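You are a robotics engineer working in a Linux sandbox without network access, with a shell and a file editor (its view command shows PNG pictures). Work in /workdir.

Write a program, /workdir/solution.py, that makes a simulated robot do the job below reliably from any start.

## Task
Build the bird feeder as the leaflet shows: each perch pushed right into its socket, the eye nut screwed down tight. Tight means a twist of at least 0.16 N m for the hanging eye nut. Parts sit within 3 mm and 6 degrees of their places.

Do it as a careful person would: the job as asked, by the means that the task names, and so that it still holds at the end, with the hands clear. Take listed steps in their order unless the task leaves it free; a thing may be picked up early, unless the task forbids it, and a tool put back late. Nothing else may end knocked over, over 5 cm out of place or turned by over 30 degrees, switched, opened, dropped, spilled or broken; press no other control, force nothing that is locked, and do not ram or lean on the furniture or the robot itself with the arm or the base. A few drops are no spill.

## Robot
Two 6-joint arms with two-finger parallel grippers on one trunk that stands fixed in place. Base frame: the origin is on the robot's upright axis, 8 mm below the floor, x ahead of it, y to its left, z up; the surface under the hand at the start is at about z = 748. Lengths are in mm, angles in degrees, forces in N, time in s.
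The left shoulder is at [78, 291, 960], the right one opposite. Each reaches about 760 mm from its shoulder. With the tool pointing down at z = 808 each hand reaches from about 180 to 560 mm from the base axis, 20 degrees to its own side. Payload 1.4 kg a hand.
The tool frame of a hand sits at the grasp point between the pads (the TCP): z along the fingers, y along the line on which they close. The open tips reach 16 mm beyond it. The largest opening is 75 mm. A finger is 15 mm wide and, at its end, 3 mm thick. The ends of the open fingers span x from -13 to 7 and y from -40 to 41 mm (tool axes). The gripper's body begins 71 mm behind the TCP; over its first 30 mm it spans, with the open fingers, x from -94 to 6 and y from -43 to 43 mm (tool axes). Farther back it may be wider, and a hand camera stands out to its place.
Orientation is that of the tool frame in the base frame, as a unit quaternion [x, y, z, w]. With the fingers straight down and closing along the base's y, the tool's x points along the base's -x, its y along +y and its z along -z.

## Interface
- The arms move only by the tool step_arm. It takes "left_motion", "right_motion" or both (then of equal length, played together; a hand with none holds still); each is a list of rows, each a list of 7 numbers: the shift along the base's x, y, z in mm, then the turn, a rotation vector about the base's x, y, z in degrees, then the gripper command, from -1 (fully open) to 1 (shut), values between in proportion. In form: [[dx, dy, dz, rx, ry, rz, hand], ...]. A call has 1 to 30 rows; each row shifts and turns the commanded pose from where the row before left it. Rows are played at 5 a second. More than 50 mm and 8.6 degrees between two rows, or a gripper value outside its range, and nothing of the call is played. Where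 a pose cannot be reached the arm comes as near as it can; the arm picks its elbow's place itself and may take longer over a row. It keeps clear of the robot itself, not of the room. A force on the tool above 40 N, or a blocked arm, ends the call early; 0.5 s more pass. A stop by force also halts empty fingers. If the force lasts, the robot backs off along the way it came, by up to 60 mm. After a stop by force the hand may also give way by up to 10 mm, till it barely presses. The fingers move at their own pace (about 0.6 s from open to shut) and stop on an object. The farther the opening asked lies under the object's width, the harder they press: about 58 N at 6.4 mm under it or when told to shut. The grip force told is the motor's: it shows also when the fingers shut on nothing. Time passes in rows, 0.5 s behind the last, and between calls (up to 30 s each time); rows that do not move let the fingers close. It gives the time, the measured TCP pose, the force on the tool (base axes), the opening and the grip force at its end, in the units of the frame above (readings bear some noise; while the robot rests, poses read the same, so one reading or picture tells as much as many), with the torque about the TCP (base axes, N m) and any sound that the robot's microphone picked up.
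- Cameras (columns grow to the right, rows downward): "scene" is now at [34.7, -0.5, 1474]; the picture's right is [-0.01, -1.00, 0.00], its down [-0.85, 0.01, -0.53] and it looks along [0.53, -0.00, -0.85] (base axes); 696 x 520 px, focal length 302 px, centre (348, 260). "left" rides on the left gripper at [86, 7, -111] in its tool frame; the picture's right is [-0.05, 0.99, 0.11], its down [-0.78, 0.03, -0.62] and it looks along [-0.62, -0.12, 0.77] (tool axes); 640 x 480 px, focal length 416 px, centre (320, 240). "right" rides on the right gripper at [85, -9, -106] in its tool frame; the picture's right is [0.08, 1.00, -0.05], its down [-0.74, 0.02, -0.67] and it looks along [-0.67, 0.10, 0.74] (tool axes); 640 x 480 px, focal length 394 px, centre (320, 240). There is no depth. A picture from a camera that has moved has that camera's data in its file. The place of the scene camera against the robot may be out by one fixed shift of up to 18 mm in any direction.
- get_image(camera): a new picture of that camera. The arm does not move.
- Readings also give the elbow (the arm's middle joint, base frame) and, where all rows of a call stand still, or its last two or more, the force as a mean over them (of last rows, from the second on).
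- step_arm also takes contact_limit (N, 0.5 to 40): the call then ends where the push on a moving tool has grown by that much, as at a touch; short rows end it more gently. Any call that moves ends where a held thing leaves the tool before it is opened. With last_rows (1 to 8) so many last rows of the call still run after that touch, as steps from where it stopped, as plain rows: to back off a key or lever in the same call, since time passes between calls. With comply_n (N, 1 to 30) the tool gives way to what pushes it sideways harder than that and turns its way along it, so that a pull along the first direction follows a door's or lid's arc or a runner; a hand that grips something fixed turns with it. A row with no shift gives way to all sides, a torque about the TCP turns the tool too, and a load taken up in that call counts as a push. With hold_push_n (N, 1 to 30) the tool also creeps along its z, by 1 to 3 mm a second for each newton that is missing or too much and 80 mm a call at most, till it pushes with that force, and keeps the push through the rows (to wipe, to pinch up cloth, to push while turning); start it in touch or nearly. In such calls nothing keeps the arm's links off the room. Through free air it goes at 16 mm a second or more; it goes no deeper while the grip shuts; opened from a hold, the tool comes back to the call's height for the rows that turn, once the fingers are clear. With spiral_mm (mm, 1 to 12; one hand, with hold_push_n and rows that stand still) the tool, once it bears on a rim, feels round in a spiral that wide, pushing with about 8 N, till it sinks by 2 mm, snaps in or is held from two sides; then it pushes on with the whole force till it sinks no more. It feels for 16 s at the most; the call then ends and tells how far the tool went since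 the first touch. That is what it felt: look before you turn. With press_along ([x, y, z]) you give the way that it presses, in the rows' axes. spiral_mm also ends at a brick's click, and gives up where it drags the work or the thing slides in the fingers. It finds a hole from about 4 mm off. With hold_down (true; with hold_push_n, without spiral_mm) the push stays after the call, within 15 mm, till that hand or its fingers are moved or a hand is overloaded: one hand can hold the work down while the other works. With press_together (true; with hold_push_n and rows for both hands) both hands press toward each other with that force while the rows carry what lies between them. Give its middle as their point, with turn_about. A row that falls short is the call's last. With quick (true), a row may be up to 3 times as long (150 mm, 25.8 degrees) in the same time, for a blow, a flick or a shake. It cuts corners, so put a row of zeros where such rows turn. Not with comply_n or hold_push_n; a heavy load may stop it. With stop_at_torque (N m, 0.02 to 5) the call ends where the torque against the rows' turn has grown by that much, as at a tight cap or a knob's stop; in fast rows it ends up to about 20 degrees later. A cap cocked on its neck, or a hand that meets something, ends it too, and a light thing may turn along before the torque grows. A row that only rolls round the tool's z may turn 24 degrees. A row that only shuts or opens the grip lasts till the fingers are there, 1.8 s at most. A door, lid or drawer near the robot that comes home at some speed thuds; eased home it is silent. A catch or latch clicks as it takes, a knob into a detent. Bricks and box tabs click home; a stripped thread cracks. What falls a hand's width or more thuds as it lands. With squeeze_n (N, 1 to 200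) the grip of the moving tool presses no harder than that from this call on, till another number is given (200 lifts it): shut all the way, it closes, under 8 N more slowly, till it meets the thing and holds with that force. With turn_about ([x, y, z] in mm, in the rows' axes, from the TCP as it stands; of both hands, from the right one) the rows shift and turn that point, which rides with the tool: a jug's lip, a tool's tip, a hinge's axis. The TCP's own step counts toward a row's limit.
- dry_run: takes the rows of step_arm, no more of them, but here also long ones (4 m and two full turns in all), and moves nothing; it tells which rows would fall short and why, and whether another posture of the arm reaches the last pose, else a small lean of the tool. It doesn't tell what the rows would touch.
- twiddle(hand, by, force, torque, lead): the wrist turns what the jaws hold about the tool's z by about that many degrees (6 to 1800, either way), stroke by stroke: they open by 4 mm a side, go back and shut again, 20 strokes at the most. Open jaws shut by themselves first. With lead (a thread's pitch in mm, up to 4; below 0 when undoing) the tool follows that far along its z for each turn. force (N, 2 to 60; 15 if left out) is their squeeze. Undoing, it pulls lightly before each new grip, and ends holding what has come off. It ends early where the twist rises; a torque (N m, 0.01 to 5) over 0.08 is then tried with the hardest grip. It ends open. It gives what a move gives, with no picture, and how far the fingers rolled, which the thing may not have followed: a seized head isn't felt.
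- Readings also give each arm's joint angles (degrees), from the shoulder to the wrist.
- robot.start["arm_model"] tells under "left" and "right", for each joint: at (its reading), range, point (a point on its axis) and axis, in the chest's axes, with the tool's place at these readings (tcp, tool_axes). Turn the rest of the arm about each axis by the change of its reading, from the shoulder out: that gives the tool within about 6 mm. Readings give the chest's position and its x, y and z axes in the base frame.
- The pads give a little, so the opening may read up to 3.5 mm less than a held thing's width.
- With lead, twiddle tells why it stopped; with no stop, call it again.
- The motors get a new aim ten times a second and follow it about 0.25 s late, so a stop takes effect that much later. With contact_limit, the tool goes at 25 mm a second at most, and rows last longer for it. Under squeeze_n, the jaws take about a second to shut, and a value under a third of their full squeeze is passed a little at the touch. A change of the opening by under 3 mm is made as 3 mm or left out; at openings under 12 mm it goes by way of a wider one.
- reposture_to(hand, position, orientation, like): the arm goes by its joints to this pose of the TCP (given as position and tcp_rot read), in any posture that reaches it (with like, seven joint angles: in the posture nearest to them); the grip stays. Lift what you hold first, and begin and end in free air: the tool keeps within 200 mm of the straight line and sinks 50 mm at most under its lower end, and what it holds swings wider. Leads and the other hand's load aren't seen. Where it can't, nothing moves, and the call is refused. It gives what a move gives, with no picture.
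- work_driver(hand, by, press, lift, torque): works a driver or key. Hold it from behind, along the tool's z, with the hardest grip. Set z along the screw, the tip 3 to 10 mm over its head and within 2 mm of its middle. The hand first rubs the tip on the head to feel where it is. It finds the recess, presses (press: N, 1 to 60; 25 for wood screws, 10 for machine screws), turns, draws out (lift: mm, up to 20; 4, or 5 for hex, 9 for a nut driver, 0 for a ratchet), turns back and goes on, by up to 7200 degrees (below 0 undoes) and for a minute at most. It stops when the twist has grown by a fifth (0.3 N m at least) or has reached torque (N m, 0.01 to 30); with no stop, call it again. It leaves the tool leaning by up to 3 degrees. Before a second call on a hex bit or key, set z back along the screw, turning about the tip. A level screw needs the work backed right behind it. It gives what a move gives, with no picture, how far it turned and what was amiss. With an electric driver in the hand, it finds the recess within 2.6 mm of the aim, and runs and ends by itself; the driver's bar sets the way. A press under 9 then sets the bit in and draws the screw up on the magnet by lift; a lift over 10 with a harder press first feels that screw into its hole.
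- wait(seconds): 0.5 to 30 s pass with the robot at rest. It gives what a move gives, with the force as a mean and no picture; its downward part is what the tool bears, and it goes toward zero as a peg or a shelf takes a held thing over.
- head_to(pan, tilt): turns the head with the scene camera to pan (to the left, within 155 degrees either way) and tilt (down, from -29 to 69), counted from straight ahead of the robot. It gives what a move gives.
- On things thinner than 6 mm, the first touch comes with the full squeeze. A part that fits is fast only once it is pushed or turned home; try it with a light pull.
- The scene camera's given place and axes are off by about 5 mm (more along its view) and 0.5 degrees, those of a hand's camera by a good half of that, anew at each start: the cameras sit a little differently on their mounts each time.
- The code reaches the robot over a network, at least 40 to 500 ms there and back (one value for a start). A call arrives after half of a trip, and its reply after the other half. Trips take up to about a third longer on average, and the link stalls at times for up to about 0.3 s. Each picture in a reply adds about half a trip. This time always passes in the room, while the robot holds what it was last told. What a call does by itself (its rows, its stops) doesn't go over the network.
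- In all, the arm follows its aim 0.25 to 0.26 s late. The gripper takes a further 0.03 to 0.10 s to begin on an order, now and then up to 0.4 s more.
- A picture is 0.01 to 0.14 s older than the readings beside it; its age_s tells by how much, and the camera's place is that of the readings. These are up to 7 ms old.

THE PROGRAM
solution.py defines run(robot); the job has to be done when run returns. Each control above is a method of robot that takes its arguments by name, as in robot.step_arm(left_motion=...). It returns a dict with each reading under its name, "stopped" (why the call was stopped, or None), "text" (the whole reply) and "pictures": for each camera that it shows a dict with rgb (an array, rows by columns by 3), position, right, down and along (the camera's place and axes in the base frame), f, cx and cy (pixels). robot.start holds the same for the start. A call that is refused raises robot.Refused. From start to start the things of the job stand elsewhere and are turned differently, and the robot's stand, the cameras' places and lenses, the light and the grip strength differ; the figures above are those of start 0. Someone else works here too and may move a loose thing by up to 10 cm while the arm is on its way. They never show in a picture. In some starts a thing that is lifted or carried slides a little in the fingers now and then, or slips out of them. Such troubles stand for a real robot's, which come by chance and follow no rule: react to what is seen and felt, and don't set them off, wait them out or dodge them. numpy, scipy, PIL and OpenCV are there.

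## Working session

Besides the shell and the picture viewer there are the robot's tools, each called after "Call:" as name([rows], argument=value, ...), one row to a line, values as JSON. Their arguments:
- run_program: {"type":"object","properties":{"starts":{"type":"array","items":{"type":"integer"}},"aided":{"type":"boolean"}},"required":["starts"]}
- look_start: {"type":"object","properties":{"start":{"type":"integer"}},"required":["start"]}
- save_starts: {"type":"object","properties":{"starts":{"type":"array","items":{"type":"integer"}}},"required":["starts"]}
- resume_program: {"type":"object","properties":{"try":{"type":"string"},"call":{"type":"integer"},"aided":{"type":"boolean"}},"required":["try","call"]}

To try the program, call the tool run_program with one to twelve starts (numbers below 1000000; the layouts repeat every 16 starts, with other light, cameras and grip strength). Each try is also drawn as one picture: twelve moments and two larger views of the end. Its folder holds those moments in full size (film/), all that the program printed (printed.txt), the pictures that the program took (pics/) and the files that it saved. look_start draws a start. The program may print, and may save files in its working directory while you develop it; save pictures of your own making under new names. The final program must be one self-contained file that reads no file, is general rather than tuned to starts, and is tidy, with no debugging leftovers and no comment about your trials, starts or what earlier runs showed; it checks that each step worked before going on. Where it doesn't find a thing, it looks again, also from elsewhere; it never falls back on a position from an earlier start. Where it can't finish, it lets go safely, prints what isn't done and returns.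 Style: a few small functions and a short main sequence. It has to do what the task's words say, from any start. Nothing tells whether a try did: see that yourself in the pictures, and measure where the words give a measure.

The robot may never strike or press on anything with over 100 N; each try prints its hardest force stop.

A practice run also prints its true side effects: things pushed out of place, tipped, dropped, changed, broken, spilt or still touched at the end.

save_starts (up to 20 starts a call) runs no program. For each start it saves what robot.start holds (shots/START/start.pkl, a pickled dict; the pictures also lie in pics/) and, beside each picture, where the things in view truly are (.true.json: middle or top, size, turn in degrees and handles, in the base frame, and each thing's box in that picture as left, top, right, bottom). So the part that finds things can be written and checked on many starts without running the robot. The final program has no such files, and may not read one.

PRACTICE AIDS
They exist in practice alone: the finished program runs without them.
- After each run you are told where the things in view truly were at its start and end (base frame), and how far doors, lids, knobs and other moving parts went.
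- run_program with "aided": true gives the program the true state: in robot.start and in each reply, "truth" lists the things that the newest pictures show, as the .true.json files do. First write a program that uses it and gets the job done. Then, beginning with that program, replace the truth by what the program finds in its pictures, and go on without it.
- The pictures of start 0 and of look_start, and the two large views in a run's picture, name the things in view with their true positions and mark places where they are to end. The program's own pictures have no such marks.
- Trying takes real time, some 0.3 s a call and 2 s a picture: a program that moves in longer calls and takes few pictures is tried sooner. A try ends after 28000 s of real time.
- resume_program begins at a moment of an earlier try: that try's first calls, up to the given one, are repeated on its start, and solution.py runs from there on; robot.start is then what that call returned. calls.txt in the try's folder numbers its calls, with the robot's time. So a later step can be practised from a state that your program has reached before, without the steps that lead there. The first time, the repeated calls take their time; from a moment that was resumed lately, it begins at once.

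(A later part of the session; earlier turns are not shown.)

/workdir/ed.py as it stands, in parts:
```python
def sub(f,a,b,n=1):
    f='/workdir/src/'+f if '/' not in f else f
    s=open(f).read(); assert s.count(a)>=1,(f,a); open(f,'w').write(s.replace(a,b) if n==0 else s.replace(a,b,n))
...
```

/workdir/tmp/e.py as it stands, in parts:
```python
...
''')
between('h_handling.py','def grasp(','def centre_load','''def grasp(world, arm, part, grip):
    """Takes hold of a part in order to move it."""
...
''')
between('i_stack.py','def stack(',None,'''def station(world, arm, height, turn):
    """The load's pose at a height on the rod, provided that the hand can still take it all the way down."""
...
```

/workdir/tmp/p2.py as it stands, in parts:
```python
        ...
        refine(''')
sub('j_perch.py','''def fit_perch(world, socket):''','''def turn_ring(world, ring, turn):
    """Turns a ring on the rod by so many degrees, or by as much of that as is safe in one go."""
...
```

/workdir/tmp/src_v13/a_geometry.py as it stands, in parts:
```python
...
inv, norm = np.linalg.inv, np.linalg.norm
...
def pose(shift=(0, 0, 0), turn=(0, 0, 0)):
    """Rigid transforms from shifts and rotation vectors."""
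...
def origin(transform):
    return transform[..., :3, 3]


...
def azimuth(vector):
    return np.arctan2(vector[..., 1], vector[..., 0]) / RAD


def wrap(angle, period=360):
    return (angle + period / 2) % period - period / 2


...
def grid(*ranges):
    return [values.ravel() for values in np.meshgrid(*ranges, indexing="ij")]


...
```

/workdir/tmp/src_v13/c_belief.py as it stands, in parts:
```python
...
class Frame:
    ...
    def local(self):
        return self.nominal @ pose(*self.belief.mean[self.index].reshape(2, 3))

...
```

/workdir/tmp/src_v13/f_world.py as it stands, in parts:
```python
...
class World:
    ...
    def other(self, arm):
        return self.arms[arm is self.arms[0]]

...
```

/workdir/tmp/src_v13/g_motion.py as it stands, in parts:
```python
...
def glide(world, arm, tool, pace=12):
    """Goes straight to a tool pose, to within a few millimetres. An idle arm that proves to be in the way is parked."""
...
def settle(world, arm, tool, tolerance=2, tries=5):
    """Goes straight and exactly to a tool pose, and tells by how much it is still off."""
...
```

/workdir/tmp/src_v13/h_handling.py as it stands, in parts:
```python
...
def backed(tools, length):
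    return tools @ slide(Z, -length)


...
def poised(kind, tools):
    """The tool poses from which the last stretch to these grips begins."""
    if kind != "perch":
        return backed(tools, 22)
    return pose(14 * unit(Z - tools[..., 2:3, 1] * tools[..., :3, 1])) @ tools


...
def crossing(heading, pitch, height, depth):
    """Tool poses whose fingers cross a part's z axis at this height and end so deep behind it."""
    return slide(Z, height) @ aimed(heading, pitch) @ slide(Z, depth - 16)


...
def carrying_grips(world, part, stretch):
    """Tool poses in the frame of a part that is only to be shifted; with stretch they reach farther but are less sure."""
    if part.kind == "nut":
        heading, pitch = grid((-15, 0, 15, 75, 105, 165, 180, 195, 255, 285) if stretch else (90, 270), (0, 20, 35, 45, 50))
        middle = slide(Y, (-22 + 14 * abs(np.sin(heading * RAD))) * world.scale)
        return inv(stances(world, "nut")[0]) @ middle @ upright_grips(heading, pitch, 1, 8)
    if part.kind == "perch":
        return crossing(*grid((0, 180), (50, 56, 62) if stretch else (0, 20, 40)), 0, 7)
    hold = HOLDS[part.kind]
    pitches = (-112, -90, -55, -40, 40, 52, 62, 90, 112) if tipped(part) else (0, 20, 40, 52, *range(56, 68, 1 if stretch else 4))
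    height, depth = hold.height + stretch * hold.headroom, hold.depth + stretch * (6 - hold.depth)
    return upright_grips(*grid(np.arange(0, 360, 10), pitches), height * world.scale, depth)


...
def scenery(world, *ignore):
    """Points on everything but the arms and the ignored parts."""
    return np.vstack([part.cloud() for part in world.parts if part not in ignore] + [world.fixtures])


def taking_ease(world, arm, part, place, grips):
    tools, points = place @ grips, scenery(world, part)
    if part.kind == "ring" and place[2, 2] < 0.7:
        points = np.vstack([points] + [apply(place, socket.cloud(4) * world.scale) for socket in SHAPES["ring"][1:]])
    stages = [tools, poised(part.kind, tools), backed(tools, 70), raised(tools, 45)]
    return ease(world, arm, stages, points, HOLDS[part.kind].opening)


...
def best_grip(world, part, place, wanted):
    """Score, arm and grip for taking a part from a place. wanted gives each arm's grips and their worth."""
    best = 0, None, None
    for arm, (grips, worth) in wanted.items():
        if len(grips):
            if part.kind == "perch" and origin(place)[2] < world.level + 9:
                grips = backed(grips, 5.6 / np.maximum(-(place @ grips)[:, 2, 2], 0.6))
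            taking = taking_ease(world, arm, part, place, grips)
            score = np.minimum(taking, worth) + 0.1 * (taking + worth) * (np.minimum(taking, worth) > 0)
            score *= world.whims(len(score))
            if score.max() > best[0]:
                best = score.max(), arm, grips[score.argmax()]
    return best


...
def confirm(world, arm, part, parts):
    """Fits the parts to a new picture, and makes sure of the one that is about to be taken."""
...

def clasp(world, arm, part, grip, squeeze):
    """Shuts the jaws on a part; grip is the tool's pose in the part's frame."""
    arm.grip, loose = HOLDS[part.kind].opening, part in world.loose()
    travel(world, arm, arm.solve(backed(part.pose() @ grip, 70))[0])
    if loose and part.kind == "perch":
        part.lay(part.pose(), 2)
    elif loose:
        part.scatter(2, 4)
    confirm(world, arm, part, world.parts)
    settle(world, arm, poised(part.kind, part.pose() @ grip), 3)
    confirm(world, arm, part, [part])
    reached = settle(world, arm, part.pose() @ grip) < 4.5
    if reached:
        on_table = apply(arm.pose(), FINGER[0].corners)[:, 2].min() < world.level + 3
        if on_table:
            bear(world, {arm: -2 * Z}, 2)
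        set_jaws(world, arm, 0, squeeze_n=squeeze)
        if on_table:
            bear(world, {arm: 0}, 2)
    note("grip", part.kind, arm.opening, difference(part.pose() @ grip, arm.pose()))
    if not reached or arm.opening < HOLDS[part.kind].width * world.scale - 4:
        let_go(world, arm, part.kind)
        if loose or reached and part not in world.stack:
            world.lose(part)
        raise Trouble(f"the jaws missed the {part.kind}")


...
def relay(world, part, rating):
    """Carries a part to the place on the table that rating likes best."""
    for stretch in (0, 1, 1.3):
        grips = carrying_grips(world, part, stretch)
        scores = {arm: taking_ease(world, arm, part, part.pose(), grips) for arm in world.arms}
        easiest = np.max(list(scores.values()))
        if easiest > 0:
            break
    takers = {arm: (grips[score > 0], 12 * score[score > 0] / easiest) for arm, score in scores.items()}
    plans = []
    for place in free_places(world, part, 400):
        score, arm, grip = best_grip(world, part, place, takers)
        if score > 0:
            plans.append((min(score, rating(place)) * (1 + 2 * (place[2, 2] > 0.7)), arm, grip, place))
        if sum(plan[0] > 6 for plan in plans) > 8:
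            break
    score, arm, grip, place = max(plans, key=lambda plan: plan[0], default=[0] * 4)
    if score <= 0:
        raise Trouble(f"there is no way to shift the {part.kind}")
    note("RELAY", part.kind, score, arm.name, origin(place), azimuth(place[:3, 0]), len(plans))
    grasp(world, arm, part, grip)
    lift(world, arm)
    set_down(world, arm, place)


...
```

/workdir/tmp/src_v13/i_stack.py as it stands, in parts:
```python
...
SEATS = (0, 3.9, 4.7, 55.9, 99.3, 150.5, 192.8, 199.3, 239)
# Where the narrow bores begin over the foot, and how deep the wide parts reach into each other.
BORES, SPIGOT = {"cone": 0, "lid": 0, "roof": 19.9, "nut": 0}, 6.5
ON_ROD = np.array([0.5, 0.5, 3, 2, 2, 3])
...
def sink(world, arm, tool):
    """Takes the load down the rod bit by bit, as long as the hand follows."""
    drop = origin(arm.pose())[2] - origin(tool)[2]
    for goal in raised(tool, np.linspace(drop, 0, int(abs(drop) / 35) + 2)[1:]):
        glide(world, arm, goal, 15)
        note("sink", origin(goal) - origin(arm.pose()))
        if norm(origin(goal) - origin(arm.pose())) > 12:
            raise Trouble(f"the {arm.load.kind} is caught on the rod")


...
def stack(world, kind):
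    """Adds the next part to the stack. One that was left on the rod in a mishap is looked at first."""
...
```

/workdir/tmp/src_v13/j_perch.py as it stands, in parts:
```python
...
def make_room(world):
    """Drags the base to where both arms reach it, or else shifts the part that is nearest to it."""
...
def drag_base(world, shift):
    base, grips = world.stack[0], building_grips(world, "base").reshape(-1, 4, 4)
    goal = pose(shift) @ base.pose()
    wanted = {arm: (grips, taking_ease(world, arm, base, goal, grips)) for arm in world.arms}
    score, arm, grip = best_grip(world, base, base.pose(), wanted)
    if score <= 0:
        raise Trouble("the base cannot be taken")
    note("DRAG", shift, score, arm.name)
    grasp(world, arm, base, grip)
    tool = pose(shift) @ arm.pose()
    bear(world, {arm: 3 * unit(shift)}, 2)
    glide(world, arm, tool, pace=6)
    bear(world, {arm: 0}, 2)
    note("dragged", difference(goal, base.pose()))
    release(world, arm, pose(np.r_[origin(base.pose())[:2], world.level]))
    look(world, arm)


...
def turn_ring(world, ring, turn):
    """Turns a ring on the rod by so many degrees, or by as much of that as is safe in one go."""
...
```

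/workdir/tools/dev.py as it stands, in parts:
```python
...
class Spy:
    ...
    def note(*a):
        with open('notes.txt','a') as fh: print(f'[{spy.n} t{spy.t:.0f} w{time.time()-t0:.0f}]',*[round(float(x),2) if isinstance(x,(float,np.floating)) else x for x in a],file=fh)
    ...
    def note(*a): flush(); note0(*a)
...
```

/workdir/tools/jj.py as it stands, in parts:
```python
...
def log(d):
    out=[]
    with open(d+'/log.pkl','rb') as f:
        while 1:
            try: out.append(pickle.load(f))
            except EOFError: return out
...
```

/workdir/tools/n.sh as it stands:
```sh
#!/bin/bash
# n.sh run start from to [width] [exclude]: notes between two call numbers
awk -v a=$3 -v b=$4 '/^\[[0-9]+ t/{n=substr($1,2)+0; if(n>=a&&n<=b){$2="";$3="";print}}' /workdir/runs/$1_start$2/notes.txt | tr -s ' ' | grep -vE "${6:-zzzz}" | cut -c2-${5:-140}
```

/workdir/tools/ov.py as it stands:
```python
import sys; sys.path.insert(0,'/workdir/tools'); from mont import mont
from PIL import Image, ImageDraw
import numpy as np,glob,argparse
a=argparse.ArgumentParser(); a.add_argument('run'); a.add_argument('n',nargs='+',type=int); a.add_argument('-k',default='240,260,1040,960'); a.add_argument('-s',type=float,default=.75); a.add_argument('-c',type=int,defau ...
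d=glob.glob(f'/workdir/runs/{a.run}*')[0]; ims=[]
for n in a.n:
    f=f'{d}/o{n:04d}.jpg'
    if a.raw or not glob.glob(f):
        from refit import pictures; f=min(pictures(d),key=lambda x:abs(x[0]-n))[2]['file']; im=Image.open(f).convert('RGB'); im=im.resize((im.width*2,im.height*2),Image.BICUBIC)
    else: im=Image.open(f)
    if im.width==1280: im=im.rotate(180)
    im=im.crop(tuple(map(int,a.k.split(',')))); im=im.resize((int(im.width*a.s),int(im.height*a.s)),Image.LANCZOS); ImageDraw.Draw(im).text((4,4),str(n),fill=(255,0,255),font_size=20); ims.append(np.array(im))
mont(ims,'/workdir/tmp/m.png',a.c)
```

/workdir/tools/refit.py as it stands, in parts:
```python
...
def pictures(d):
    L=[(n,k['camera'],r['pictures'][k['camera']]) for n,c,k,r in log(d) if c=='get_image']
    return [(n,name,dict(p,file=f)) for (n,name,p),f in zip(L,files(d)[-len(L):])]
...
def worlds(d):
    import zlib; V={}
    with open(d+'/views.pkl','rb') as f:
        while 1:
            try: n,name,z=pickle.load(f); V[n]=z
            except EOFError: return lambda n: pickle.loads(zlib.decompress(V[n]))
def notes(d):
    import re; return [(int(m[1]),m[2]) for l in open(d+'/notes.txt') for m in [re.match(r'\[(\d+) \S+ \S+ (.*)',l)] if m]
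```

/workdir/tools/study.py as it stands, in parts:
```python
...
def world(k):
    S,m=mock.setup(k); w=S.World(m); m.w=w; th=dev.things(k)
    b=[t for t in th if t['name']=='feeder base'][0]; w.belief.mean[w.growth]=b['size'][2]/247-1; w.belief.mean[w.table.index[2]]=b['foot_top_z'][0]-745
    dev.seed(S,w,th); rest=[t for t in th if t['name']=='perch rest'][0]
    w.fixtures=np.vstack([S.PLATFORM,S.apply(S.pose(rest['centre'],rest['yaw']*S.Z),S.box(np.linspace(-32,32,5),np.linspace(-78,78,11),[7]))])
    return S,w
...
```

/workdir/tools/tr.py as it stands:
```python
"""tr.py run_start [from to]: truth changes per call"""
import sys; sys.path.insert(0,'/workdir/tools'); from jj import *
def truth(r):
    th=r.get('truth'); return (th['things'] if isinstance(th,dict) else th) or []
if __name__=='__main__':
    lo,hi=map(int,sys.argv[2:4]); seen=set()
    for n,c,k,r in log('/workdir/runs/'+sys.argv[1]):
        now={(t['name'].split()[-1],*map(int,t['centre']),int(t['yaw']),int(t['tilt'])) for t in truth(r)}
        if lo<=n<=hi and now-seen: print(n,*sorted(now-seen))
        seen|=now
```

```bash
cd /workdir && export OMP_NUM_THREADS=1 PYTHONPATH=$PYTHONPATH:/workdir; cat > tmp/p7.py <<'EOF'
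from ed import *
sub('h_handling.py','''        return crossing(*grid((0, 180), (50, 56, 62) if stretch else (0, 20, 40)), 0, 7)''','''        return crossing(*grid((-22, 0, 22, 158, 180, 202) if stretch > 1 else (0, 180), range(0, 61 if stretch else 41, 10)), 0, 7)''')
sub('h_handling.py','''def taking_ease(world, arm, part, place, grips):
    tools, points = place @ grips, scenery(world, part)''','''def suited(world, part, place, grips):
    """The grips for a part at this place: on a perch that lies on the table they are shallower."""
    low = part.kind == "perch" and origin(place)[2] < world.level + 9
    return backed(grips, low * 5.6 / np.maximum(-(place @ grips)[:, 2, 2], 0.6))


def taking_ease(world, arm, part, place, grips):
    tools, points = place @ suited(world, part, place, grips), scenery(world, part)''')
sub('h_handling.py','''            if part.kind == "perch" and origin(place)[2] < world.level + 9:
                grips = backed(grips, 5.6 / np.maximum(-(place @ grips)[:, 2, 2], 0.6))
''','')
sub('h_handling.py','best = score.max(), arm, grips[score.argmax()]','best = score.max(), arm, suited(world, part, place, grips)[score.argmax()]')
sub('h_handling.py','''    """Carries a part to the place on the table that rating likes best."""''','''    """Carries a part to a place on the table that rating likes, and no farther than need be."""''')
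sub('h_handling.py','''            plans.append((min(score, rating(place)) * (1 + 2 * (place[2, 2] > 0.7)), arm, grip, place))
        if sum(plan[0] > 6 for plan in plans) > 8:''','''            score = min(score, rating(place), 8) * (1 + 2 * (place[2, 2] > 0.7))
            plans.append((score / (1 + norm(origin(place - part.pose())) / 200), arm, grip, place))
        if sum(plan[0] > 4 for plan in plans) > 12:''')
EOF
python tmp/p7.py; grep -n "def slide" -A3 src/a_geometry.py; python tools/fin.py 048 2>&1 | cut -c1-220; tools/n.sh 048 157 780 869 110 "settle|seek|watch|trial|look|stand by|CHECKP|STEP"
```

```text
56:def slide(axis, length):
57-    return pose(np.multiply.outer(length, axis))
58-
59-
048_start148 s 0.960 short 1.0 z 18.8 dz 13 yaw 137 | short 0.2 z 18.8 dz 13 yaw -43 | short 1.6 z 113.6 dz 14 yaw -42 | short -0.5 z 113.6 dz 11 yaw 137
048_start150 s 0.964 short 0.1 z 19.7 dz 11 yaw 100 | short 0.1 z 19.7 dz 11 yaw -80 | short 0.5 z 113.1 dz 14 yaw 97 | short 1.9 z 113.1 dz 14 yaw -81
048_start152 s 1.049 short 0.3 z 20.0 dz 15 yaw 56 | short 2.0 z 20.0 dz 12 yaw 54 | short 2.2 z 113.5 dz 15 yaw 57 | short -0.8 z 113.5 dz 13 yaw -125
048_start155 s 0.992 short 1.1 z 19.2 dz 12 yaw 99 | short 0.8 z 19.2 dz 14 yaw 97 | short 1.1 z 112.9 dz 14 yaw 98 | short 1.6 z 112.9 dz 14 yaw -84
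048_start156 s 1.040 short 0.0 z 20.2 dz 12 yaw -138 | short 1.4 z 20.2 dz 13 yaw -137 | short 1.5 z 114.4 dz 15 yaw 43
048_start157 s 1.040 short 1.0 z 19.2 dz 12 yaw 99 | short 1.7 z 19.2 dz 14 yaw 96 | short 0.9 z 113.4 dz 15 yaw 97 | short 0.7 z 113.4 dz 16 yaw -83
048_start158 s 0.996 short 0.7 z 20.1 dz 14 yaw -82 | short 1.6 z 20.1 dz 12 yaw -83 | short 0.3 z 113.5 dz 14 yaw -83 | short 1.7 z 113.5 dz 14 yaw -83
048_start160 s 1.000 short 0.8 z 20.0 dz 12 yaw 80 | short 0.8 z 20.0 dz 14 yaw 81 | short 1.3 z 114.0 dz 14 yaw 77 | short 0.1 z 114.0 dz 15 yaw -101
048_start161 s 0.955 short 0.6 z 18.8 dz 11 yaw -79 | short 0.6 z 18.8 dz 15 yaw -79
048_start163 s 1.045 short 2.4 z 19.1 dz 12 yaw 116 | short -0.2 z 19.1 dz 15 yaw -65 | short 2.0 z 113.0 dz 13 yaw -66 | short -1.0 z 113.0 dz 15 yaw -66
048_start165 s 1.032 short 1.0 z 19.4 dz 15 yaw 101 | short 0.7 z 19.4 dz 12 yaw 100 | short -0.9 z 113.3 dz 15 yaw -77
781 twist 64.1 0.18 5.9 0.13 [ 2.5 1.2 14.3]
782 twist 57.26 0.42 5.9 0.4 [ 5. 2.1 14.8]
783 twist 50.42 0.48 5.9 0.48 [ 5.9 1.2 15.3]
784 twist 43.58 0.39 5.9 0.35 [ 2.2 -0.6 13.6]
788 gap 0.75
793 TURN 97.88
795 PERCHED 0.71 97.36 0.46
797 PERCHED -16.78 97.45 0.44
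797 TROUBLE the perch cannot be made out
811 PERCHED 0.31 97.29 0.52
813 PERCHED 1.87 97.67 0.73
815 PERCHED -1.6 97.8 0.62
817 PERCHED 2.02 97.86 0.41
817 TROUBLE the perch cannot be made out
830 PERCHED 0.83 97.7 0.43
832 PERCHED 0.86 97.75 0.36
832 TROUBLE Traceback (most recent call last):
845 PERCHED 0.11 97.83 0.34
847 PERCHED 1.13 97.93 0.31
847 TROUBLE Traceback (most recent call last):
860 PERCHED -1.41 97.83 0.54
862 PERCHED -0.37 97.17 0.95
864 PERCHED 0.28 98.21 0.83
869 DONE
```

```bash
cd /workdir && export OMP_NUM_THREADS=1 PYTHONPATH=$PYTHONPATH:/workdir; python - <<'EOF'
from ed import *
sub('j_perch.py','''    if score <= 0:
        askew = wrap(world.line - azimuth(ring.pose()[:3, 0]), 180)
        if abs(askew) > 4:
            turn_ring(world, ring, askew)
        else:
            make_room(world)
''','''    if score <= 0:
        askew = wrap(world.line - azimuth(ring.pose()[:3, 0]), 180)
        if ring is world.stack[-1] and abs(askew) > 4:
            turn_ring(world, ring, askew)
        elif ring is world.stack[-1]:
            make_room(world)
''')
EOF
tools/n.sh 048 150 500 592 130 "settle|seek|trial|CHECKP|pressed" | tail -75 | head -48
```

```text
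522 look521 right nut:.83/2
522 look522 left nut:.93/5
522 watch [-0.42 0.48 -0.92 0.52 -0.47 -2.31]
522 line up [ 0.5 -1.05 -5.06]
523 thrust -1.49
526 entered 2.56 [-0.29 0.34 -2.56]
529 entered 2.39 [-0.51 -0.11 -2.39]
532 look531 right base:.75/3 tube:.91/3 lid:.67/6 roof:.82/7 base:.69/4 tube:.98/8 lid:.69/4 roof:.68/10 base:.90/0 tube:.94/11 l
532 look532 left base:.42/0! ring:.46/6! tube:.99/10 roof:.33/41! base:.42/0! ring:.49/4! tube:.99/1 roof:.47/57! base:.42/0! rin
532 look531 right nut:.85/2
532 look532 left nut:.82/16
532 watch [-0.39 0.89 -1.03 0.7 -0.44 -2.16]
536 look535 right base:.67/12 tube:.88/12 lid:.69/2 roof:.60/15 base:.73/5! tube:.90/12 lid:.74/4 roof:.62/18 base:.73/5! tube:.9
536 look536 left base:.23/0! ring:.35/13! tube:.99/0 roof:.33/42! base:.37/2! ring:.53/8 tube:.92/19 roof:.58/15 base:.37/2! ring
536 look535 right nut:.88/2
536 look536 left nut:.76/4
536 watch [-0.38 0.87 -1.02 0.73 -0.46 -2.15]
536 line up [ 0.68 -0.72 -3.46]
537 thrust 0.74
540 entered 2.67 [-0.15 0.76 -2.67]
543 entered 2.83 [-0.5 1.2 -2.83]
546 look545 right base:.86/2 tube:.94/4 lid:.68/4 roof:.54/31! base:.63/30 tube:.87/18 lid:.70/17 roof:.76/10 base:.66/10 tube:.8
546 look546 left base:.49/1! ring:.44/5! tube:.99/7 roof:.25/22! base:.49/1! ring:.44/5! tube:.99/7! roof:.47/17! base:.49/1! rin
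546 look545 right nut:.88/2
546 look546 left nut:.63/4
546 watch [-0.43 0.01 -0.6 0.86 -0.48 -1.86]
551 look550 right base:.94/4 tube:.81/31 lid:.67/1 roof:.50/4 base:.93/1 tube:.93/10 lid:.67/1 roof:.69/7! base:.94/4! tube:.89/4
551 look551 left base:.35/0! ring:.36/14! tube:.99/0 roof:.24/26! base:.49/1! ring:.47/7! tube:.99/0 roof:.24/54! base:.49/1! rin
551 look550 right nut:.90/1
551 look551 left nut:.55/0
551 watch [-0.35 -0.36 -0.43 0.74 -0.4 -2.19]
551 line up [ 0.25 -2.55 -7.14]
554 look553 right base:.91/11 tube:.92/2 lid:.67/0 roof:.64/14! base:.91/1 tube:.92/4 lid:.68/1 roof:.66/44! base:.90/0 tube:.92/
554 look554 left base:.25/0! ring:.34/15! tube:.99/0 roof:.22/11! base:.47/0! ring:.46/6! tube:1.00/0 roof:.29/39! base:.47/0! ri
554 look553 right nut:.89/1
554 look554 left nut:.70/2
554 watch [-0.42 -0.34 -0.45 0.74 -0.22 -2.64]
554 line up [-1.15 0.41 -4.8 ]
555 thrust -2.02
558 entered -2.09 [0.09 1.03 2.09]
561 entered -2.18 [ 0.47 -0.38 2.18]
564 look563 right base:.86/1 tube:.87/20 lid:.65/7 roof:.34/33! base:.86/1! tube:.78/2 lid:.68/14 roof:.54/12! base:.81/1 tube:.8
564 look564 left base:.39/6! ring:.48/10! tube:.97/2 roof:.29/42! base:.39/6! ring:.57/26 tube:.72/18 roof:.50/21 base:.39/6! rin
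564 look563 right nut:.85/1
564 look564 left
564 watch [-0.65 -0.54 -0.23 0.58 0.33 -2.86]
568 look567 right base:.90/8! tube:.97/28 lid:.69/1 roof:.44/25! base:.89/0 tube:.92/5 lid:.67/2 roof:.49/21! base:.90/8! tube:.9
568 look568 left base:.25/0! ring:.40/13! tube:.97/0 roof:.26/53! base:.40/0! ring:.50/6! tube:.99/1 roof:.42/38! base:.43/2! rin
```

```bash
cd /workdir && export OMP_NUM_THREADS=1 PYTHONPATH=$PYTHONPATH:/workdir; tools/n.sh 048 150 500 860 100 "zzz" | grep -E "entered|FETCH|PLACED|TROUBLE|stand by" | awk '{printf "%s %s %s; ", $1,substr($2,1,4),$3}'; echo; python tools/tr.py 048_start150 521 562 | grep -oE "^[0-9]+|'nut'[^)]*|'base'[^)]*" | tr '\n' ' ' | cut -c1-1500; echo; for f in runs/04[78]*/notes.txt; do awk '/STEP eye nut/{p=1} /STEP tight/{p=0} p&&/entered/{printf "%s ",$5} p&&/PLACED/{printf "| "}' $f; done; python tools/ov.py 048_start150 521 522 553 554 -k 0,0,1280,960 -s 0.5 -c 2
```

```text
503 FETC nut; 515 stan by; 526 ente 2.56; 529 ente 2.39; 540 ente 2.67; 543 ente 2.83; 558 ente -2.09; 561 ente -2.18; 572 ente 2.7; 575 ente 2.49; 586 ente -2.4; 589 ente -2.2; 592 TROU the; 612 FETC nut; 623 stan by; 638 ente 2.32; 641 ente 2.21; 663 ente 2.06; 666 ente 2.11; 677 ente 1.91; 680 ente 2.16; 695 ente -1.09; 698 ente -1.13; 717 ente 2.91; 720 ente 3.14; 723 TROU the; 742 FETC nut; 750 stan by; 765 ente -2.34; 768 ente -2.09; 778 ente 2.75; 781 ente 2.64; 794 ente 4.57; 801 PLAC nut; 803 stan by; 
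523 'nut', 468, 104, 1003, 113, 1 524 'nut', 468, 103, 1000, 113, 1 525 'nut', 468, 103, 999, 112, 1 528 530 'nut', 468, 103, 1006, 112, 1 533 'nut', 467, 103, 1004, 113, 0 534 'nut', 467, 104, 1004, 113, 0 537 'nut', 468, 104, 1001, 113, 1 538 'nut', 468, 103, 1000, 112, 1 539 'nut', 468, 103, 998, 113, 1 542 544 'nut', 468, 103, 1006, 113, 1 547 'nut', 463, 100, 1004, 112, 0 548 'nut', 462, 102, 1007, 113, 0 549 'nut', 462, 103, 1007, 112, 0 552 'nut', 464, 100, 1005, 113, 0 555 'nut', 463, 101, 1003, 113, 1 560 'nut', 463, 99, 1003, 113, 1 562 'nut', 463, 99, 1004, 113, 0 

4.91 | 3.75 | 3.62 | 5.22 | 1.83 1.9 2.65 2.73 2.83 2.95 3.09 3.22 2.42 2.55 3.21 3.46 | 3.51 | 4.28 | 3.89 | 3.92 | 6.17 | 3.79 | 2.56 2.39 2.67 2.83 -2.09 -2.18 2.7 2.49 -2.4 -2.2 2.32 2.21 2.06 2.11 1.91 2.16 -1.09 -1.13 2.91 3.14 -2.34 -2.09 2.75 2.64 4.57 | 6.16 | 4.51 | 4.32 | 5.0 | 3.99 | 4.8 | 5.17 | 
```

View /workdir/tmp/m.png

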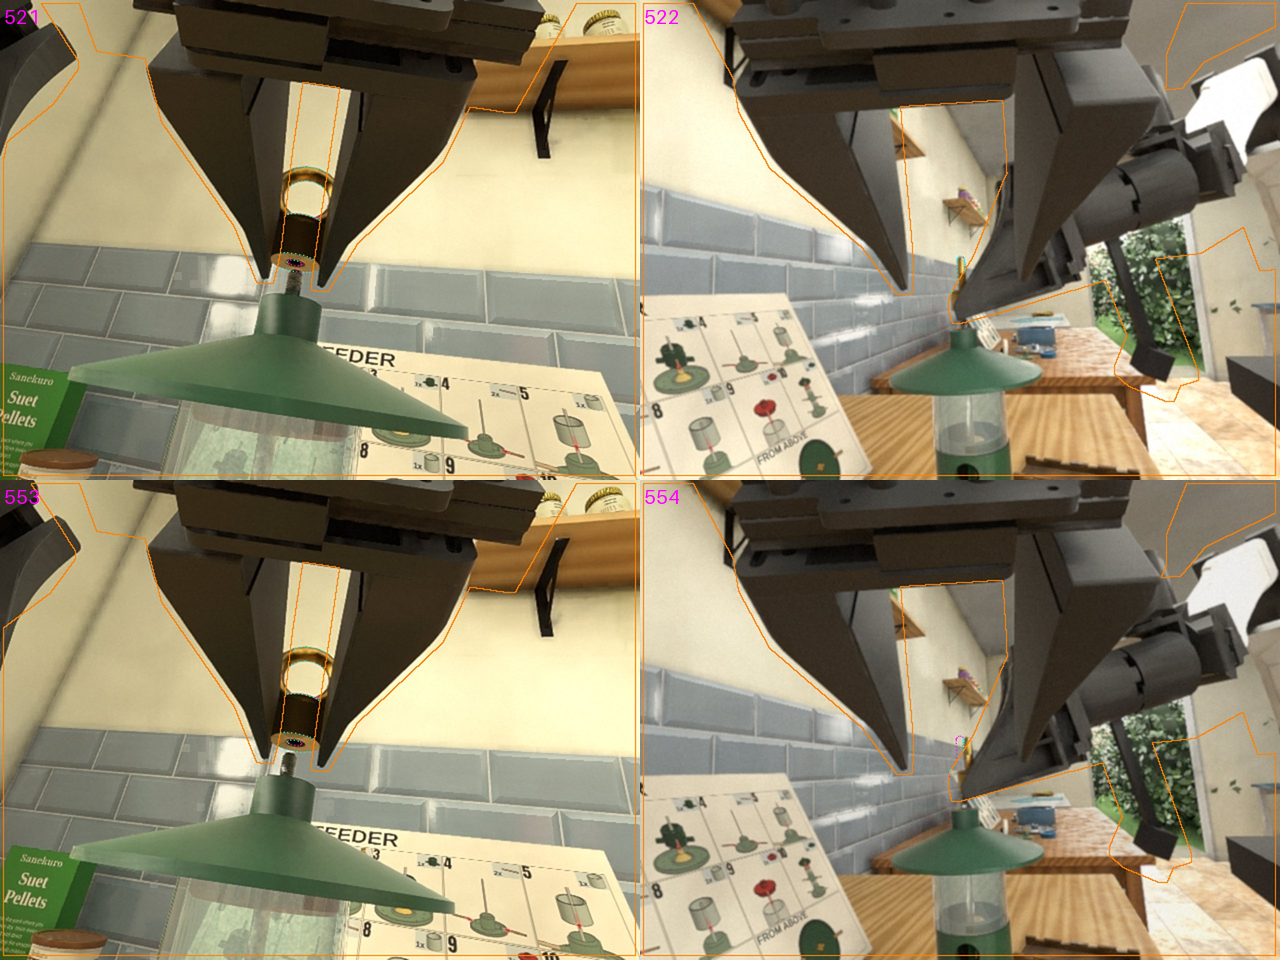

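```bash
cd /workdir && export OMP_NUM_THREADS=1 PYTHONPATH=$PYTHONPATH:/workdir; cat > tmp/e26.py <<'EOF'
import sys; sys.path.insert(0,'/workdir/tools'); from refit import *
from tr import truth
for d in sorted(glob.glob('/workdir/runs/04[78]_start*')):
    if not os.path.exists(d+'/notes.txt'): continue
    N=notes(d); st=[n for n,t in N if t.startswith('STEP eye nut')]
    if not st: continue
    n,t=[(n,t) for n,t in N if n>st[0] and t.startswith('entered')][0]
    P=[x[0] for x in pictures(d) if x[0]<n]; w=worlds(d)(P[-1])
    L=log(d); b=[t for m,c,k,r in L for t in truth(r) if t['name']=='feeder base'][0]
    sc=np.mean([b['size'][2]/247.,(b['foot_top_z'][1]-b['foot_top_z'][0])/247.,(b['centre'][2]-b['foot_top_z'][0])/123.5])
    print(d[-12:],t.split()[1],'scale %.3f est %.3f +-%.4f dz %.1f'%(sc,w.scale,w.belief.cov[0,0]**.5,(w.scale-sc)*247),np.round([p.local()[2,3]-h*w.scale for p,h in zip(w.stack[1:],S.SEATS[1:])],1))
EOF
python tmp/e26.py
```

```text
047_start144 4.91 scale 1.001 est 1.004 +-0.0005 dz 0.7 [-0.   0.2  0.1 -1.1 -1.6 -1.6 -1.3]
047_start145 3.75 scale 0.955 est 0.965 +-0.0005 dz 2.3 [-0.3  0.1 -0.2 -1.1 -1.4 -1.4 -1.8]
047_start147 3.62 scale 1.045 est 1.053 +-0.0005 dz 2.1 [-0.1  0.3  0.  -0.9 -1.4 -1.5 -1.8]
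047_start149 5.22 scale 1.031 est 1.037 +-0.0004 dz 1.5 [-0.1  0.3 -0.  -0.8 -2.  -1.8 -1.7]
047_start150 1.83 scale 0.964 est 0.975 +-0.0004 dz 2.8 [ 0.2  0.  -0.3 -1.2 -1.3 -1.3 -0. ]
047_start151 3.51 scale 0.958 est 0.967 +-0.0005 dz 2.2 [-0.1  0.2  0.1 -0.9 -2.1 -1.7 -1.8]
047_start152 4.28 scale 1.051 est 1.058 +-0.0005 dz 1.6 [-0.1  0.2 -0.3 -1.  -1.6 -1.4 -1.9]
047_start153 3.89 scale 0.988 est 0.993 +-0.0004 dz 1.2 [-0.1  0.3  0.1 -0.7 -1.4 -1.2 -0.9]
047_start154 3.92 scale 0.955 est 0.963 +-0.0005 dz 1.8 [-0.1  0.1 -0.2 -0.9 -0.6 -1.5 -1.8]
047_start159 6.17 scale 1.050 est 1.056 +-0.0005 dz 1.5 [-0.1  0.3  0.1 -1.  -1.5 -1.6 -1.7]
048_start148 3.79 scale 0.958 est 0.966 +-0.0004 dz 2.0 [-0.1  0.2 -0.2 -0.9 -1.8 -1.3 -1.9]
048_start150 2.56 scale 0.964 est 0.970 +-0.0005 dz 1.5 [-0.2  0.2 -0.2 -1.  -1.3 -1.2  0.3]
048_start152 6.16 scale 1.051 est 1.057 +-0.0005 dz 1.5 [-0.   0.3 -0.2 -1.1 -2.3 -1.9 -1.7]
048_start155 4.51 scale 0.989 est 1.003 +-0.0004 dz 3.4 [-0.1  0.2 -0.2 -1.  -1.5 -1.6 -1.8]
048_start156 4.32 scale 1.043 est 1.050 +-0.0005 dz 1.6 [-0.3  0.2 -0.1 -1.  -1.2 -1.  -0.9]
048_start157 5.0 scale 1.039 est 1.048 +-0.0005 dz 2.2 [-0.1  0.3 -0.1 -0.9 -1.6 -1.4 -1.8]
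048_start158 3.99 scale 0.996 est 1.002 +-0.0005 dz 1.5 [-0.2  0.3  0.  -1.  -2.1 -1.9 -1.7]
048_start160 4.8 scale 1.001 est 1.002 +-0.0005 dz 0.1 [-0.   0.2 -0.2 -1.  -1.8 -1.5 -1.5]
048_start163 5.17 scale 1.045 est 1.053 +-0.0005 dz 2.1 [-0.1  0.2 -0.1 -1.  -1.4 -1.7 -1.7]
```

```bash
cd /workdir && export OMP_NUM_THREADS=1 PYTHONPATH=$PYTHONPATH:/workdir; python - <<'EOF'
from ed import *
sub('i_stack.py','''# Where the narrow bores begin over the foot, and how deep the wide parts reach into each other.
BORES, SPIGOT = {"cone": 0, "lid": 0, "roof": 19.9, "nut": 0}, 6.5''','''# From which height over the foot the narrow bores are reckoned, and how deep the wide parts reach into each other.
BORES, SPIGOT = {"cone": 0, "lid": 0, "roof": 19.9, "nut": -1.2}, 6.5''')
EOF
tools/n.sh 048 152 378 390 130 "seek|trial|CHECKP|pressed"; python tools/tr.py 048_start152 380 392 | cut -c1-170; tools/n.sh 048 152 500 518 130 "seek|trial|CHECKP|pressed|look|settle"; python tools/tr.py 048_start152 510 520 | cut -c1-170; echo; tools/n.sh 048 155 236 250 130 "seek|trial|CHECKP|look|settle"; grep -A60 "STEP lining" runs/048_start155/notes.txt | grep -E "TRUE|SWING|grip|stand|STEP" | cut -c1-100 | head -20
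```

```text
379 look378 left roof:.97/11 lid:.88/1 perch:.92/0 nut:.90/8
379 settle [-5.37 -2.13 -2.21 0.32 0.4 -0.43]
380 settle [-3.98 -1.87 1.47 0.31 0.28 -0.32]
381 settle [-1.57 -2.01 -0.27 -0.04 -0.04 -0.2 ]
382 look382 left perch:.46/33! perch:.46/33! perch:.91/7
383 settle [-2.95 -1.29 -2.03 0.37 0.24 -0.3 ]
384 settle [-2.97 -0.98 -0.69 0.28 0.18 -0.28]
385 settle [-2.01 -2.27 -0.77 0.01 -0.05 -0.31]
386 grip perch 0.0 [-2.14 -1.38 -1.85 0.21 0.1 -0.27]
389 TROUBLE the jaws missed the perch
380 ('perch', 389, -239, 765, -104, 92) ('rest', 373, -237, 756, -104, 0)
381 ('perch', 387, -238, 765, -104, 113) ('rest', 372, -236, 756, -104, 0)
383 ('perch', 362, -238, 765, -101, 112) ('rest', 347, -235, 756, -101, 0)
384 ('perch', 361, -236, 765, -101, 67) ('rest', 345, -234, 756, -101, 0)
385 ('perch', 360, -236, 765, -101, 67) ('rest', 345, -233, 756, -101, 0)
389 ('perch', 360, -235, 765, -101, 67) ('rest', 344, -233, 756, -101, 0)
500 stand by 70.0 300 5 0.57
503 TRUE UP -0.43
503 STEP upper tube
503 FETCH tube 3.41 left 59.99 61.0
511 grip tube 60.0 [-1.52 -0.78 -2.07 -0.09 0.06 -0.27]
513 stand by 40.0 300 20 0.68
516 watch [ 0.61 -1.29 0.41 -0.11 -0.41 0.01]
518 sink [ -2.96 -2.18 -12.13]
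518 TROUBLE the tube is caught on the rod
512 ('tube', 480, 389, 821, -89, 1)
513 ('tube', 552, -95, 1070, 172, 1)
514 ('tube', 552, -95, 1076, 172, 2)
517 ('tube', 546, -90, 1076, 172, 2)
518 ('tube', 542, -95, 1060, 171, 2)
519 ('tube', 543, -96, 1065, 171, 2)
520 ('tube', 22, 528, 1058, -45, 36)

238 slid [ 0.93 -0.85 0.99]
239 DRY left hand would fall short: row 13, 15, 17, 19 (row 13: the
241 STOPPED stopped in row 20 (left hand): the arm was blocked (arm near the other arm); the commanded pose is now the measured o
241 REFUSED left
241 REFUSED right
241 DRY every row is in reach
243 pushed [ 2.85 -1.35 0.73] 7.68
244 relaxed [ 2.09 -2.1 0.6 ]
250 stand by 10.0 300 20 0.67
[453 t965 w1924] STEP lining up the perches
[453 t965 w1924] stand by -80.0 240 20 0.77
[454 t972 w1930] stand by 70.0 240 5 0.78
[457 t974 w1940] TRUE UP -3.7
[463 t992 w1963] grip ring 56.1 [ 0.57  0.27  1.28  0.04 -0.32 -0.09]
[468 t998 w1977] SWING 12.5 0.32 0.62
[468 t998 w1978] SWING 13.5 0.32 0.64
[468 t998 w1979] SWING 12.5 0.32 0.63
[468 t998 w1979] stand by -70.0 240 20 0.67
[469 t1002 w1983] stand by 70.0 240 20 0.84
[472 t1005 w1993] TRUE UP -10.47
[480 t1036 w2025] grip ring 56.1 [ 0.86 -0.81  1.2  -0.13 -0.16 -0.17]
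[485 t1042 w2043] stand by -80.0 240 20 0.77
[486 t1050 w2049] stand by 60.0 240 5 0.71
[490 t1058 w2061] TRUE UP -0.56
[490 t1058 w2061] STEP upper tube
[496 t1080 w2083] grip tube 56.1 [ 0.81  0.55 -0.17  0.14 -0.07  0.02]
[500 t1095 w2102] stand by 60.0 300 5 0.64
```

```bash
cd /workdir && export OMP_NUM_THREADS=1 PYTHONPATH=$PYTHONPATH:/workdir; tools/n.sh 048 152 372 378 130 "seek|trial|CHECKP|look"; python tools/jj.py 048 152 left 377 386; python - <<'EOF'
import sys; sys.path.insert(0,'/workdir/tools'); from refit import *
for n,c,k,r in log('/workdir/runs/048_start152'):
    if 377<=n<=386 and c=='step_arm' or n in (517,518): print(n,len(k.get('left_motion',[])),r['left_position'],r['left_contact_force'],r['left_joint angles'])
EOF
python tools/ov.py 048_start152 378 382 -k 240,260,1040,960 -s 0.7 -c 2
```

```text
373 stand by 20.0 190 20 0.84
375 PERCHED -0.54 79.93 0.85
375 STEP fourth perch
375 PERCH 3 12.75 left
375 FETCH perch 7.3 left -88.87 42.27
377 21 -15.84 25.92 -34.16 36.49  9.96 46.20 | -15.78 24.74 -33.56 35.77 10.19 45.83 | -0.06  1.18 -0.60  0.71 -0.23  0.37
379 20 -3.50 14.63 -20.17  4.65 -1.79 -2.50 | -3.23 14.40 -19.64  4.03 -2.00 -2.43 | -0.27  0.23 -0.53  0.62  0.21 -0.07
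380 14 -0.50  0.30 -0.50  0.80  0.18 -0.13 | -0.09  0.19  0.45 -0.57  0.21 -0.03 | -0.41  0.11 -0.95  1.37 -0.03 -0.10
381 14 -0.45  0.16 -1.13  1.70  0.05 -0.10 | -0.16 -0.16 -0.30  0.91 -0.11 -0.06 | -0.28  0.32 -0.83  0.79  0.16 -0.04
383 15 -2.21 -2.58  8.26 -6.99 -3.05 -4.30 | -1.92 -3.16  9.44 -8.36 -3.17 -4.33 | -0.28  0.58 -1.19  1.36  0.12  0.03
384 14 -0.39  0.68 -1.24  1.51  0.07 -0.00 | -0.02  0.33 -0.42  0.19  0.00  0.01 | -0.37  0.34 -0.82  1.32  0.07 -0.01
385 14 -0.39  0.38 -0.89  1.44  0.07  0.00 |  0.02 -0.20  0.20  0.34  0.11 -0.04 | -0.41  0.58 -1.10  1.10 -0.04  0.04
386 2 -0.41  0.58 -1.10  1.10 -0.04  0.04 | -0.06 -0.09  0.06 -0.23 -0.01 -0.01 | -0.35  0.67 -1.16  1.33 -0.02  0.05
377 21 [409.9, -171.5, 813.9] [-0.3, -1.0, 1.5] [49.2, 57.4, 0.0, 62.8, 29.1, 62.8, -56.7]
379 20 [409.6, -217.4, 777.1] [0.5, -0.5, 0.1] [52.4, 71.7, 0.0, 43.3, 33.0, 64.8, -54.2]
380 14 [407.9, -217.8, 773.5] [-0.9, 0.9, 0.1] [52.5, 72.0, 0.0, 43.5, 32.7, 64.7, -54.2]
381 14 [405.7, -217.4, 775.3] [-0.5, 0.6, -0.3] [52.7, 71.9, 0.0, 43.1, 33.7, 64.7, -54.2]
383 15 [390.9, -219.9, 763.7] [-2.0, 2.5, 0.5] [54.6, 68.7, 0.0, 52.6, 25.3, 67.9, -49.9]
384 14 [390.9, -220.2, 762.4] [6.0, -7.7, -1.8] [54.6, 69.0, 0.0, 52.2, 25.5, 67.9, -50.0]
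385 14 [389.8, -218.9, 762.6] [-7.8, 9.2, 1.5] [54.6, 68.8, 0.0, 52.3, 26.0, 67.8, -49.9]
386 2 [389.8, -219.9, 763.6] [2.6, -2.9, 0.8] [54.7, 68.8, 0.0, 52.4, 25.6, 67.8, -49.9]
517 2 [546.6, -88.8, 1078.8] [10.0, -7.2, 4.5] [38.2, 44.5, 0.0, 37.8, 38.8, 87.5, -3.4]
518 3 [544.8, -92.8, 1063.5] [9.2, -6.7, 4.9] [38.7, 44.1, 0.0, 41.5, 36.4, 87.8, -3.8]
```

View /workdir/tmp/m.png

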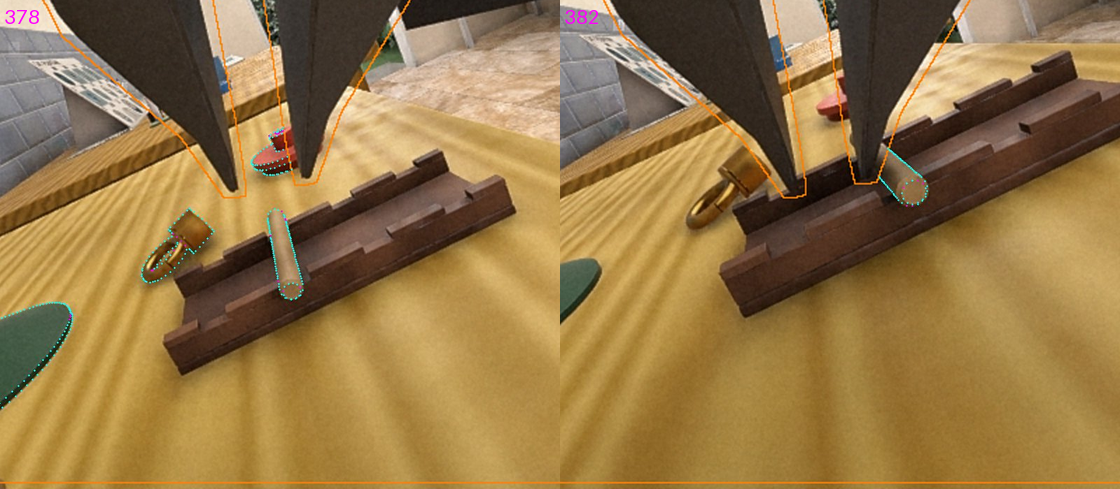

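```bash
cd /workdir && export OMP_NUM_THREADS=1 PYTHONPATH=$PYTHONPATH:/workdir; python - <<'EOF'
from ed import *
sub('h_handling.py','''    settle(world, arm, poised(part.kind, part.pose() @ grip), 3)
    confirm(world, arm, part, [part])
''','''    poise(world, arm, part, grip)
''')
sub('h_handling.py','''def clasp(world''','''def poise(world, arm, part, grip):
    """Goes to where the last stretch to a grip begins, and anew if the part is then not seen midway before the jaws."""
    for attempt in range(3):
        if attempt:
            glide(world, arm, backed(arm.pose(), 20))
        settle(world, arm, poised(part.kind, part.pose() @ grip), 3)
        confirm(world, arm, part, [part])
        note("poised", (inv(arm.pose()) @ part.pose() @ grip)[1, 3])
        if abs((inv(arm.pose()) @ part.pose() @ grip)[1, 3]) < 5:
            break


def clasp(world''')
sub('i_stack.py','''        if norm(origin(goal) - origin(arm.pose())) > 12:''','''        if norm(origin(goal) - origin(arm.pose())) > 12 and settle(world, arm, goal, tries=1) > 9:''')
EOF
python tools/tr.py 048_start155 457 486 | grep -oE "^[0-9]+|'ring'[^)]*|'base'[^)]*" | tr '\n' ' ' | cut -c1-1500; echo; python tools/tr.py 048_start155 232 252 | cut -c1-150; python - <<'EOF'
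import sys; sys.path.insert(0,'/workdir/tools'); from refit import *
for n,c,k,r in log('/workdir/runs/048_start155'):
    a='left' if 'left_motion' in k else 'right'
    if 461<=n<=467 and c=='step_arm': print(n,a,len(k[a+'_motion']),r[a+'_position'],r[a+'_grip_width'],np.sum(k[a+'_motion'],0)[:6])
EOF
```

```text
458 'ring', 592, 36, 857, -59, 0 463 'ring', 591, 36, 858, -60, 0 464 'ring', 591, 36, 858, -63, 0 465 466 'ring', 591, 36, 857, -63, 0 480 'ring', 591, 35, 858, -63, 0 481 'ring', 591, 34, 858, -73, 0 482 'ring', 592, 34, 858, -73, 0 483 'ring', 592, 34, 857, -73, 0 

232 ('perch', 568, 104, 751, 108, 2) ('ring', 592, 34, 765, -71, 0)
233 ('perch', 568, 104, 751, 109, 2)
237 ('perch', 568, 102, 751, 108, 2) ('perch', 612, -25, 750, 110, 23)
238 ('perch', 570, 93, 752, 109, 1)
241 ('perch', 570, 94, 751, 109, 1) ('perch', 612, -25, 751, 110, 23) ('ring', 591, 35, 765, -71, 0)
242 ('perch', 571, 94, 751, 109, 1)
243 ('perch', 570, 94, 751, 109, 0) ('perch', 611, -25, 750, 110, 23)
244 ('perch', 611, -25, 750, 110, 22)
246 ('perch', 570, 94, 750, 109, 3) ('ring', 590, 34, 764, -71, 0)
247 ('ring', 590, 35, 764, -71, 0)
250 ('perch', 572, 95, 750, 107, 3) ('perch', 609, -26, 750, 106, 23) ('ring', 590, 34, 764, -73, 0)
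462 left 15 [596.6, 33.6, 872.1] 75.0 [ 10.6  -15.3  -10.9    0.16  -0.05   0.32]
463 left 2 [596.8, 33.2, 872.5] 56.1 [0. 0. 0. 0. 0. 0.]
464 left 2 [597.0, 34.1, 872.3] 56.1 [-0.4   1.   -7.    0.1   0.84 -3.88]
465 left 3 [596.8, 33.7, 872.9] 56.1 [-0.1  -0.5   5.9   0.02 -0.59  0.78]
466 left 2 [596.7, 33.4, 872.8] 75.0 [0. 0. 0. 0. 0. 0.]
467 left 7 [569.9, 87.2, 907.4] 75.0 [-29.7   55.6   38.1    0.08  -0.28  -0.55]
```

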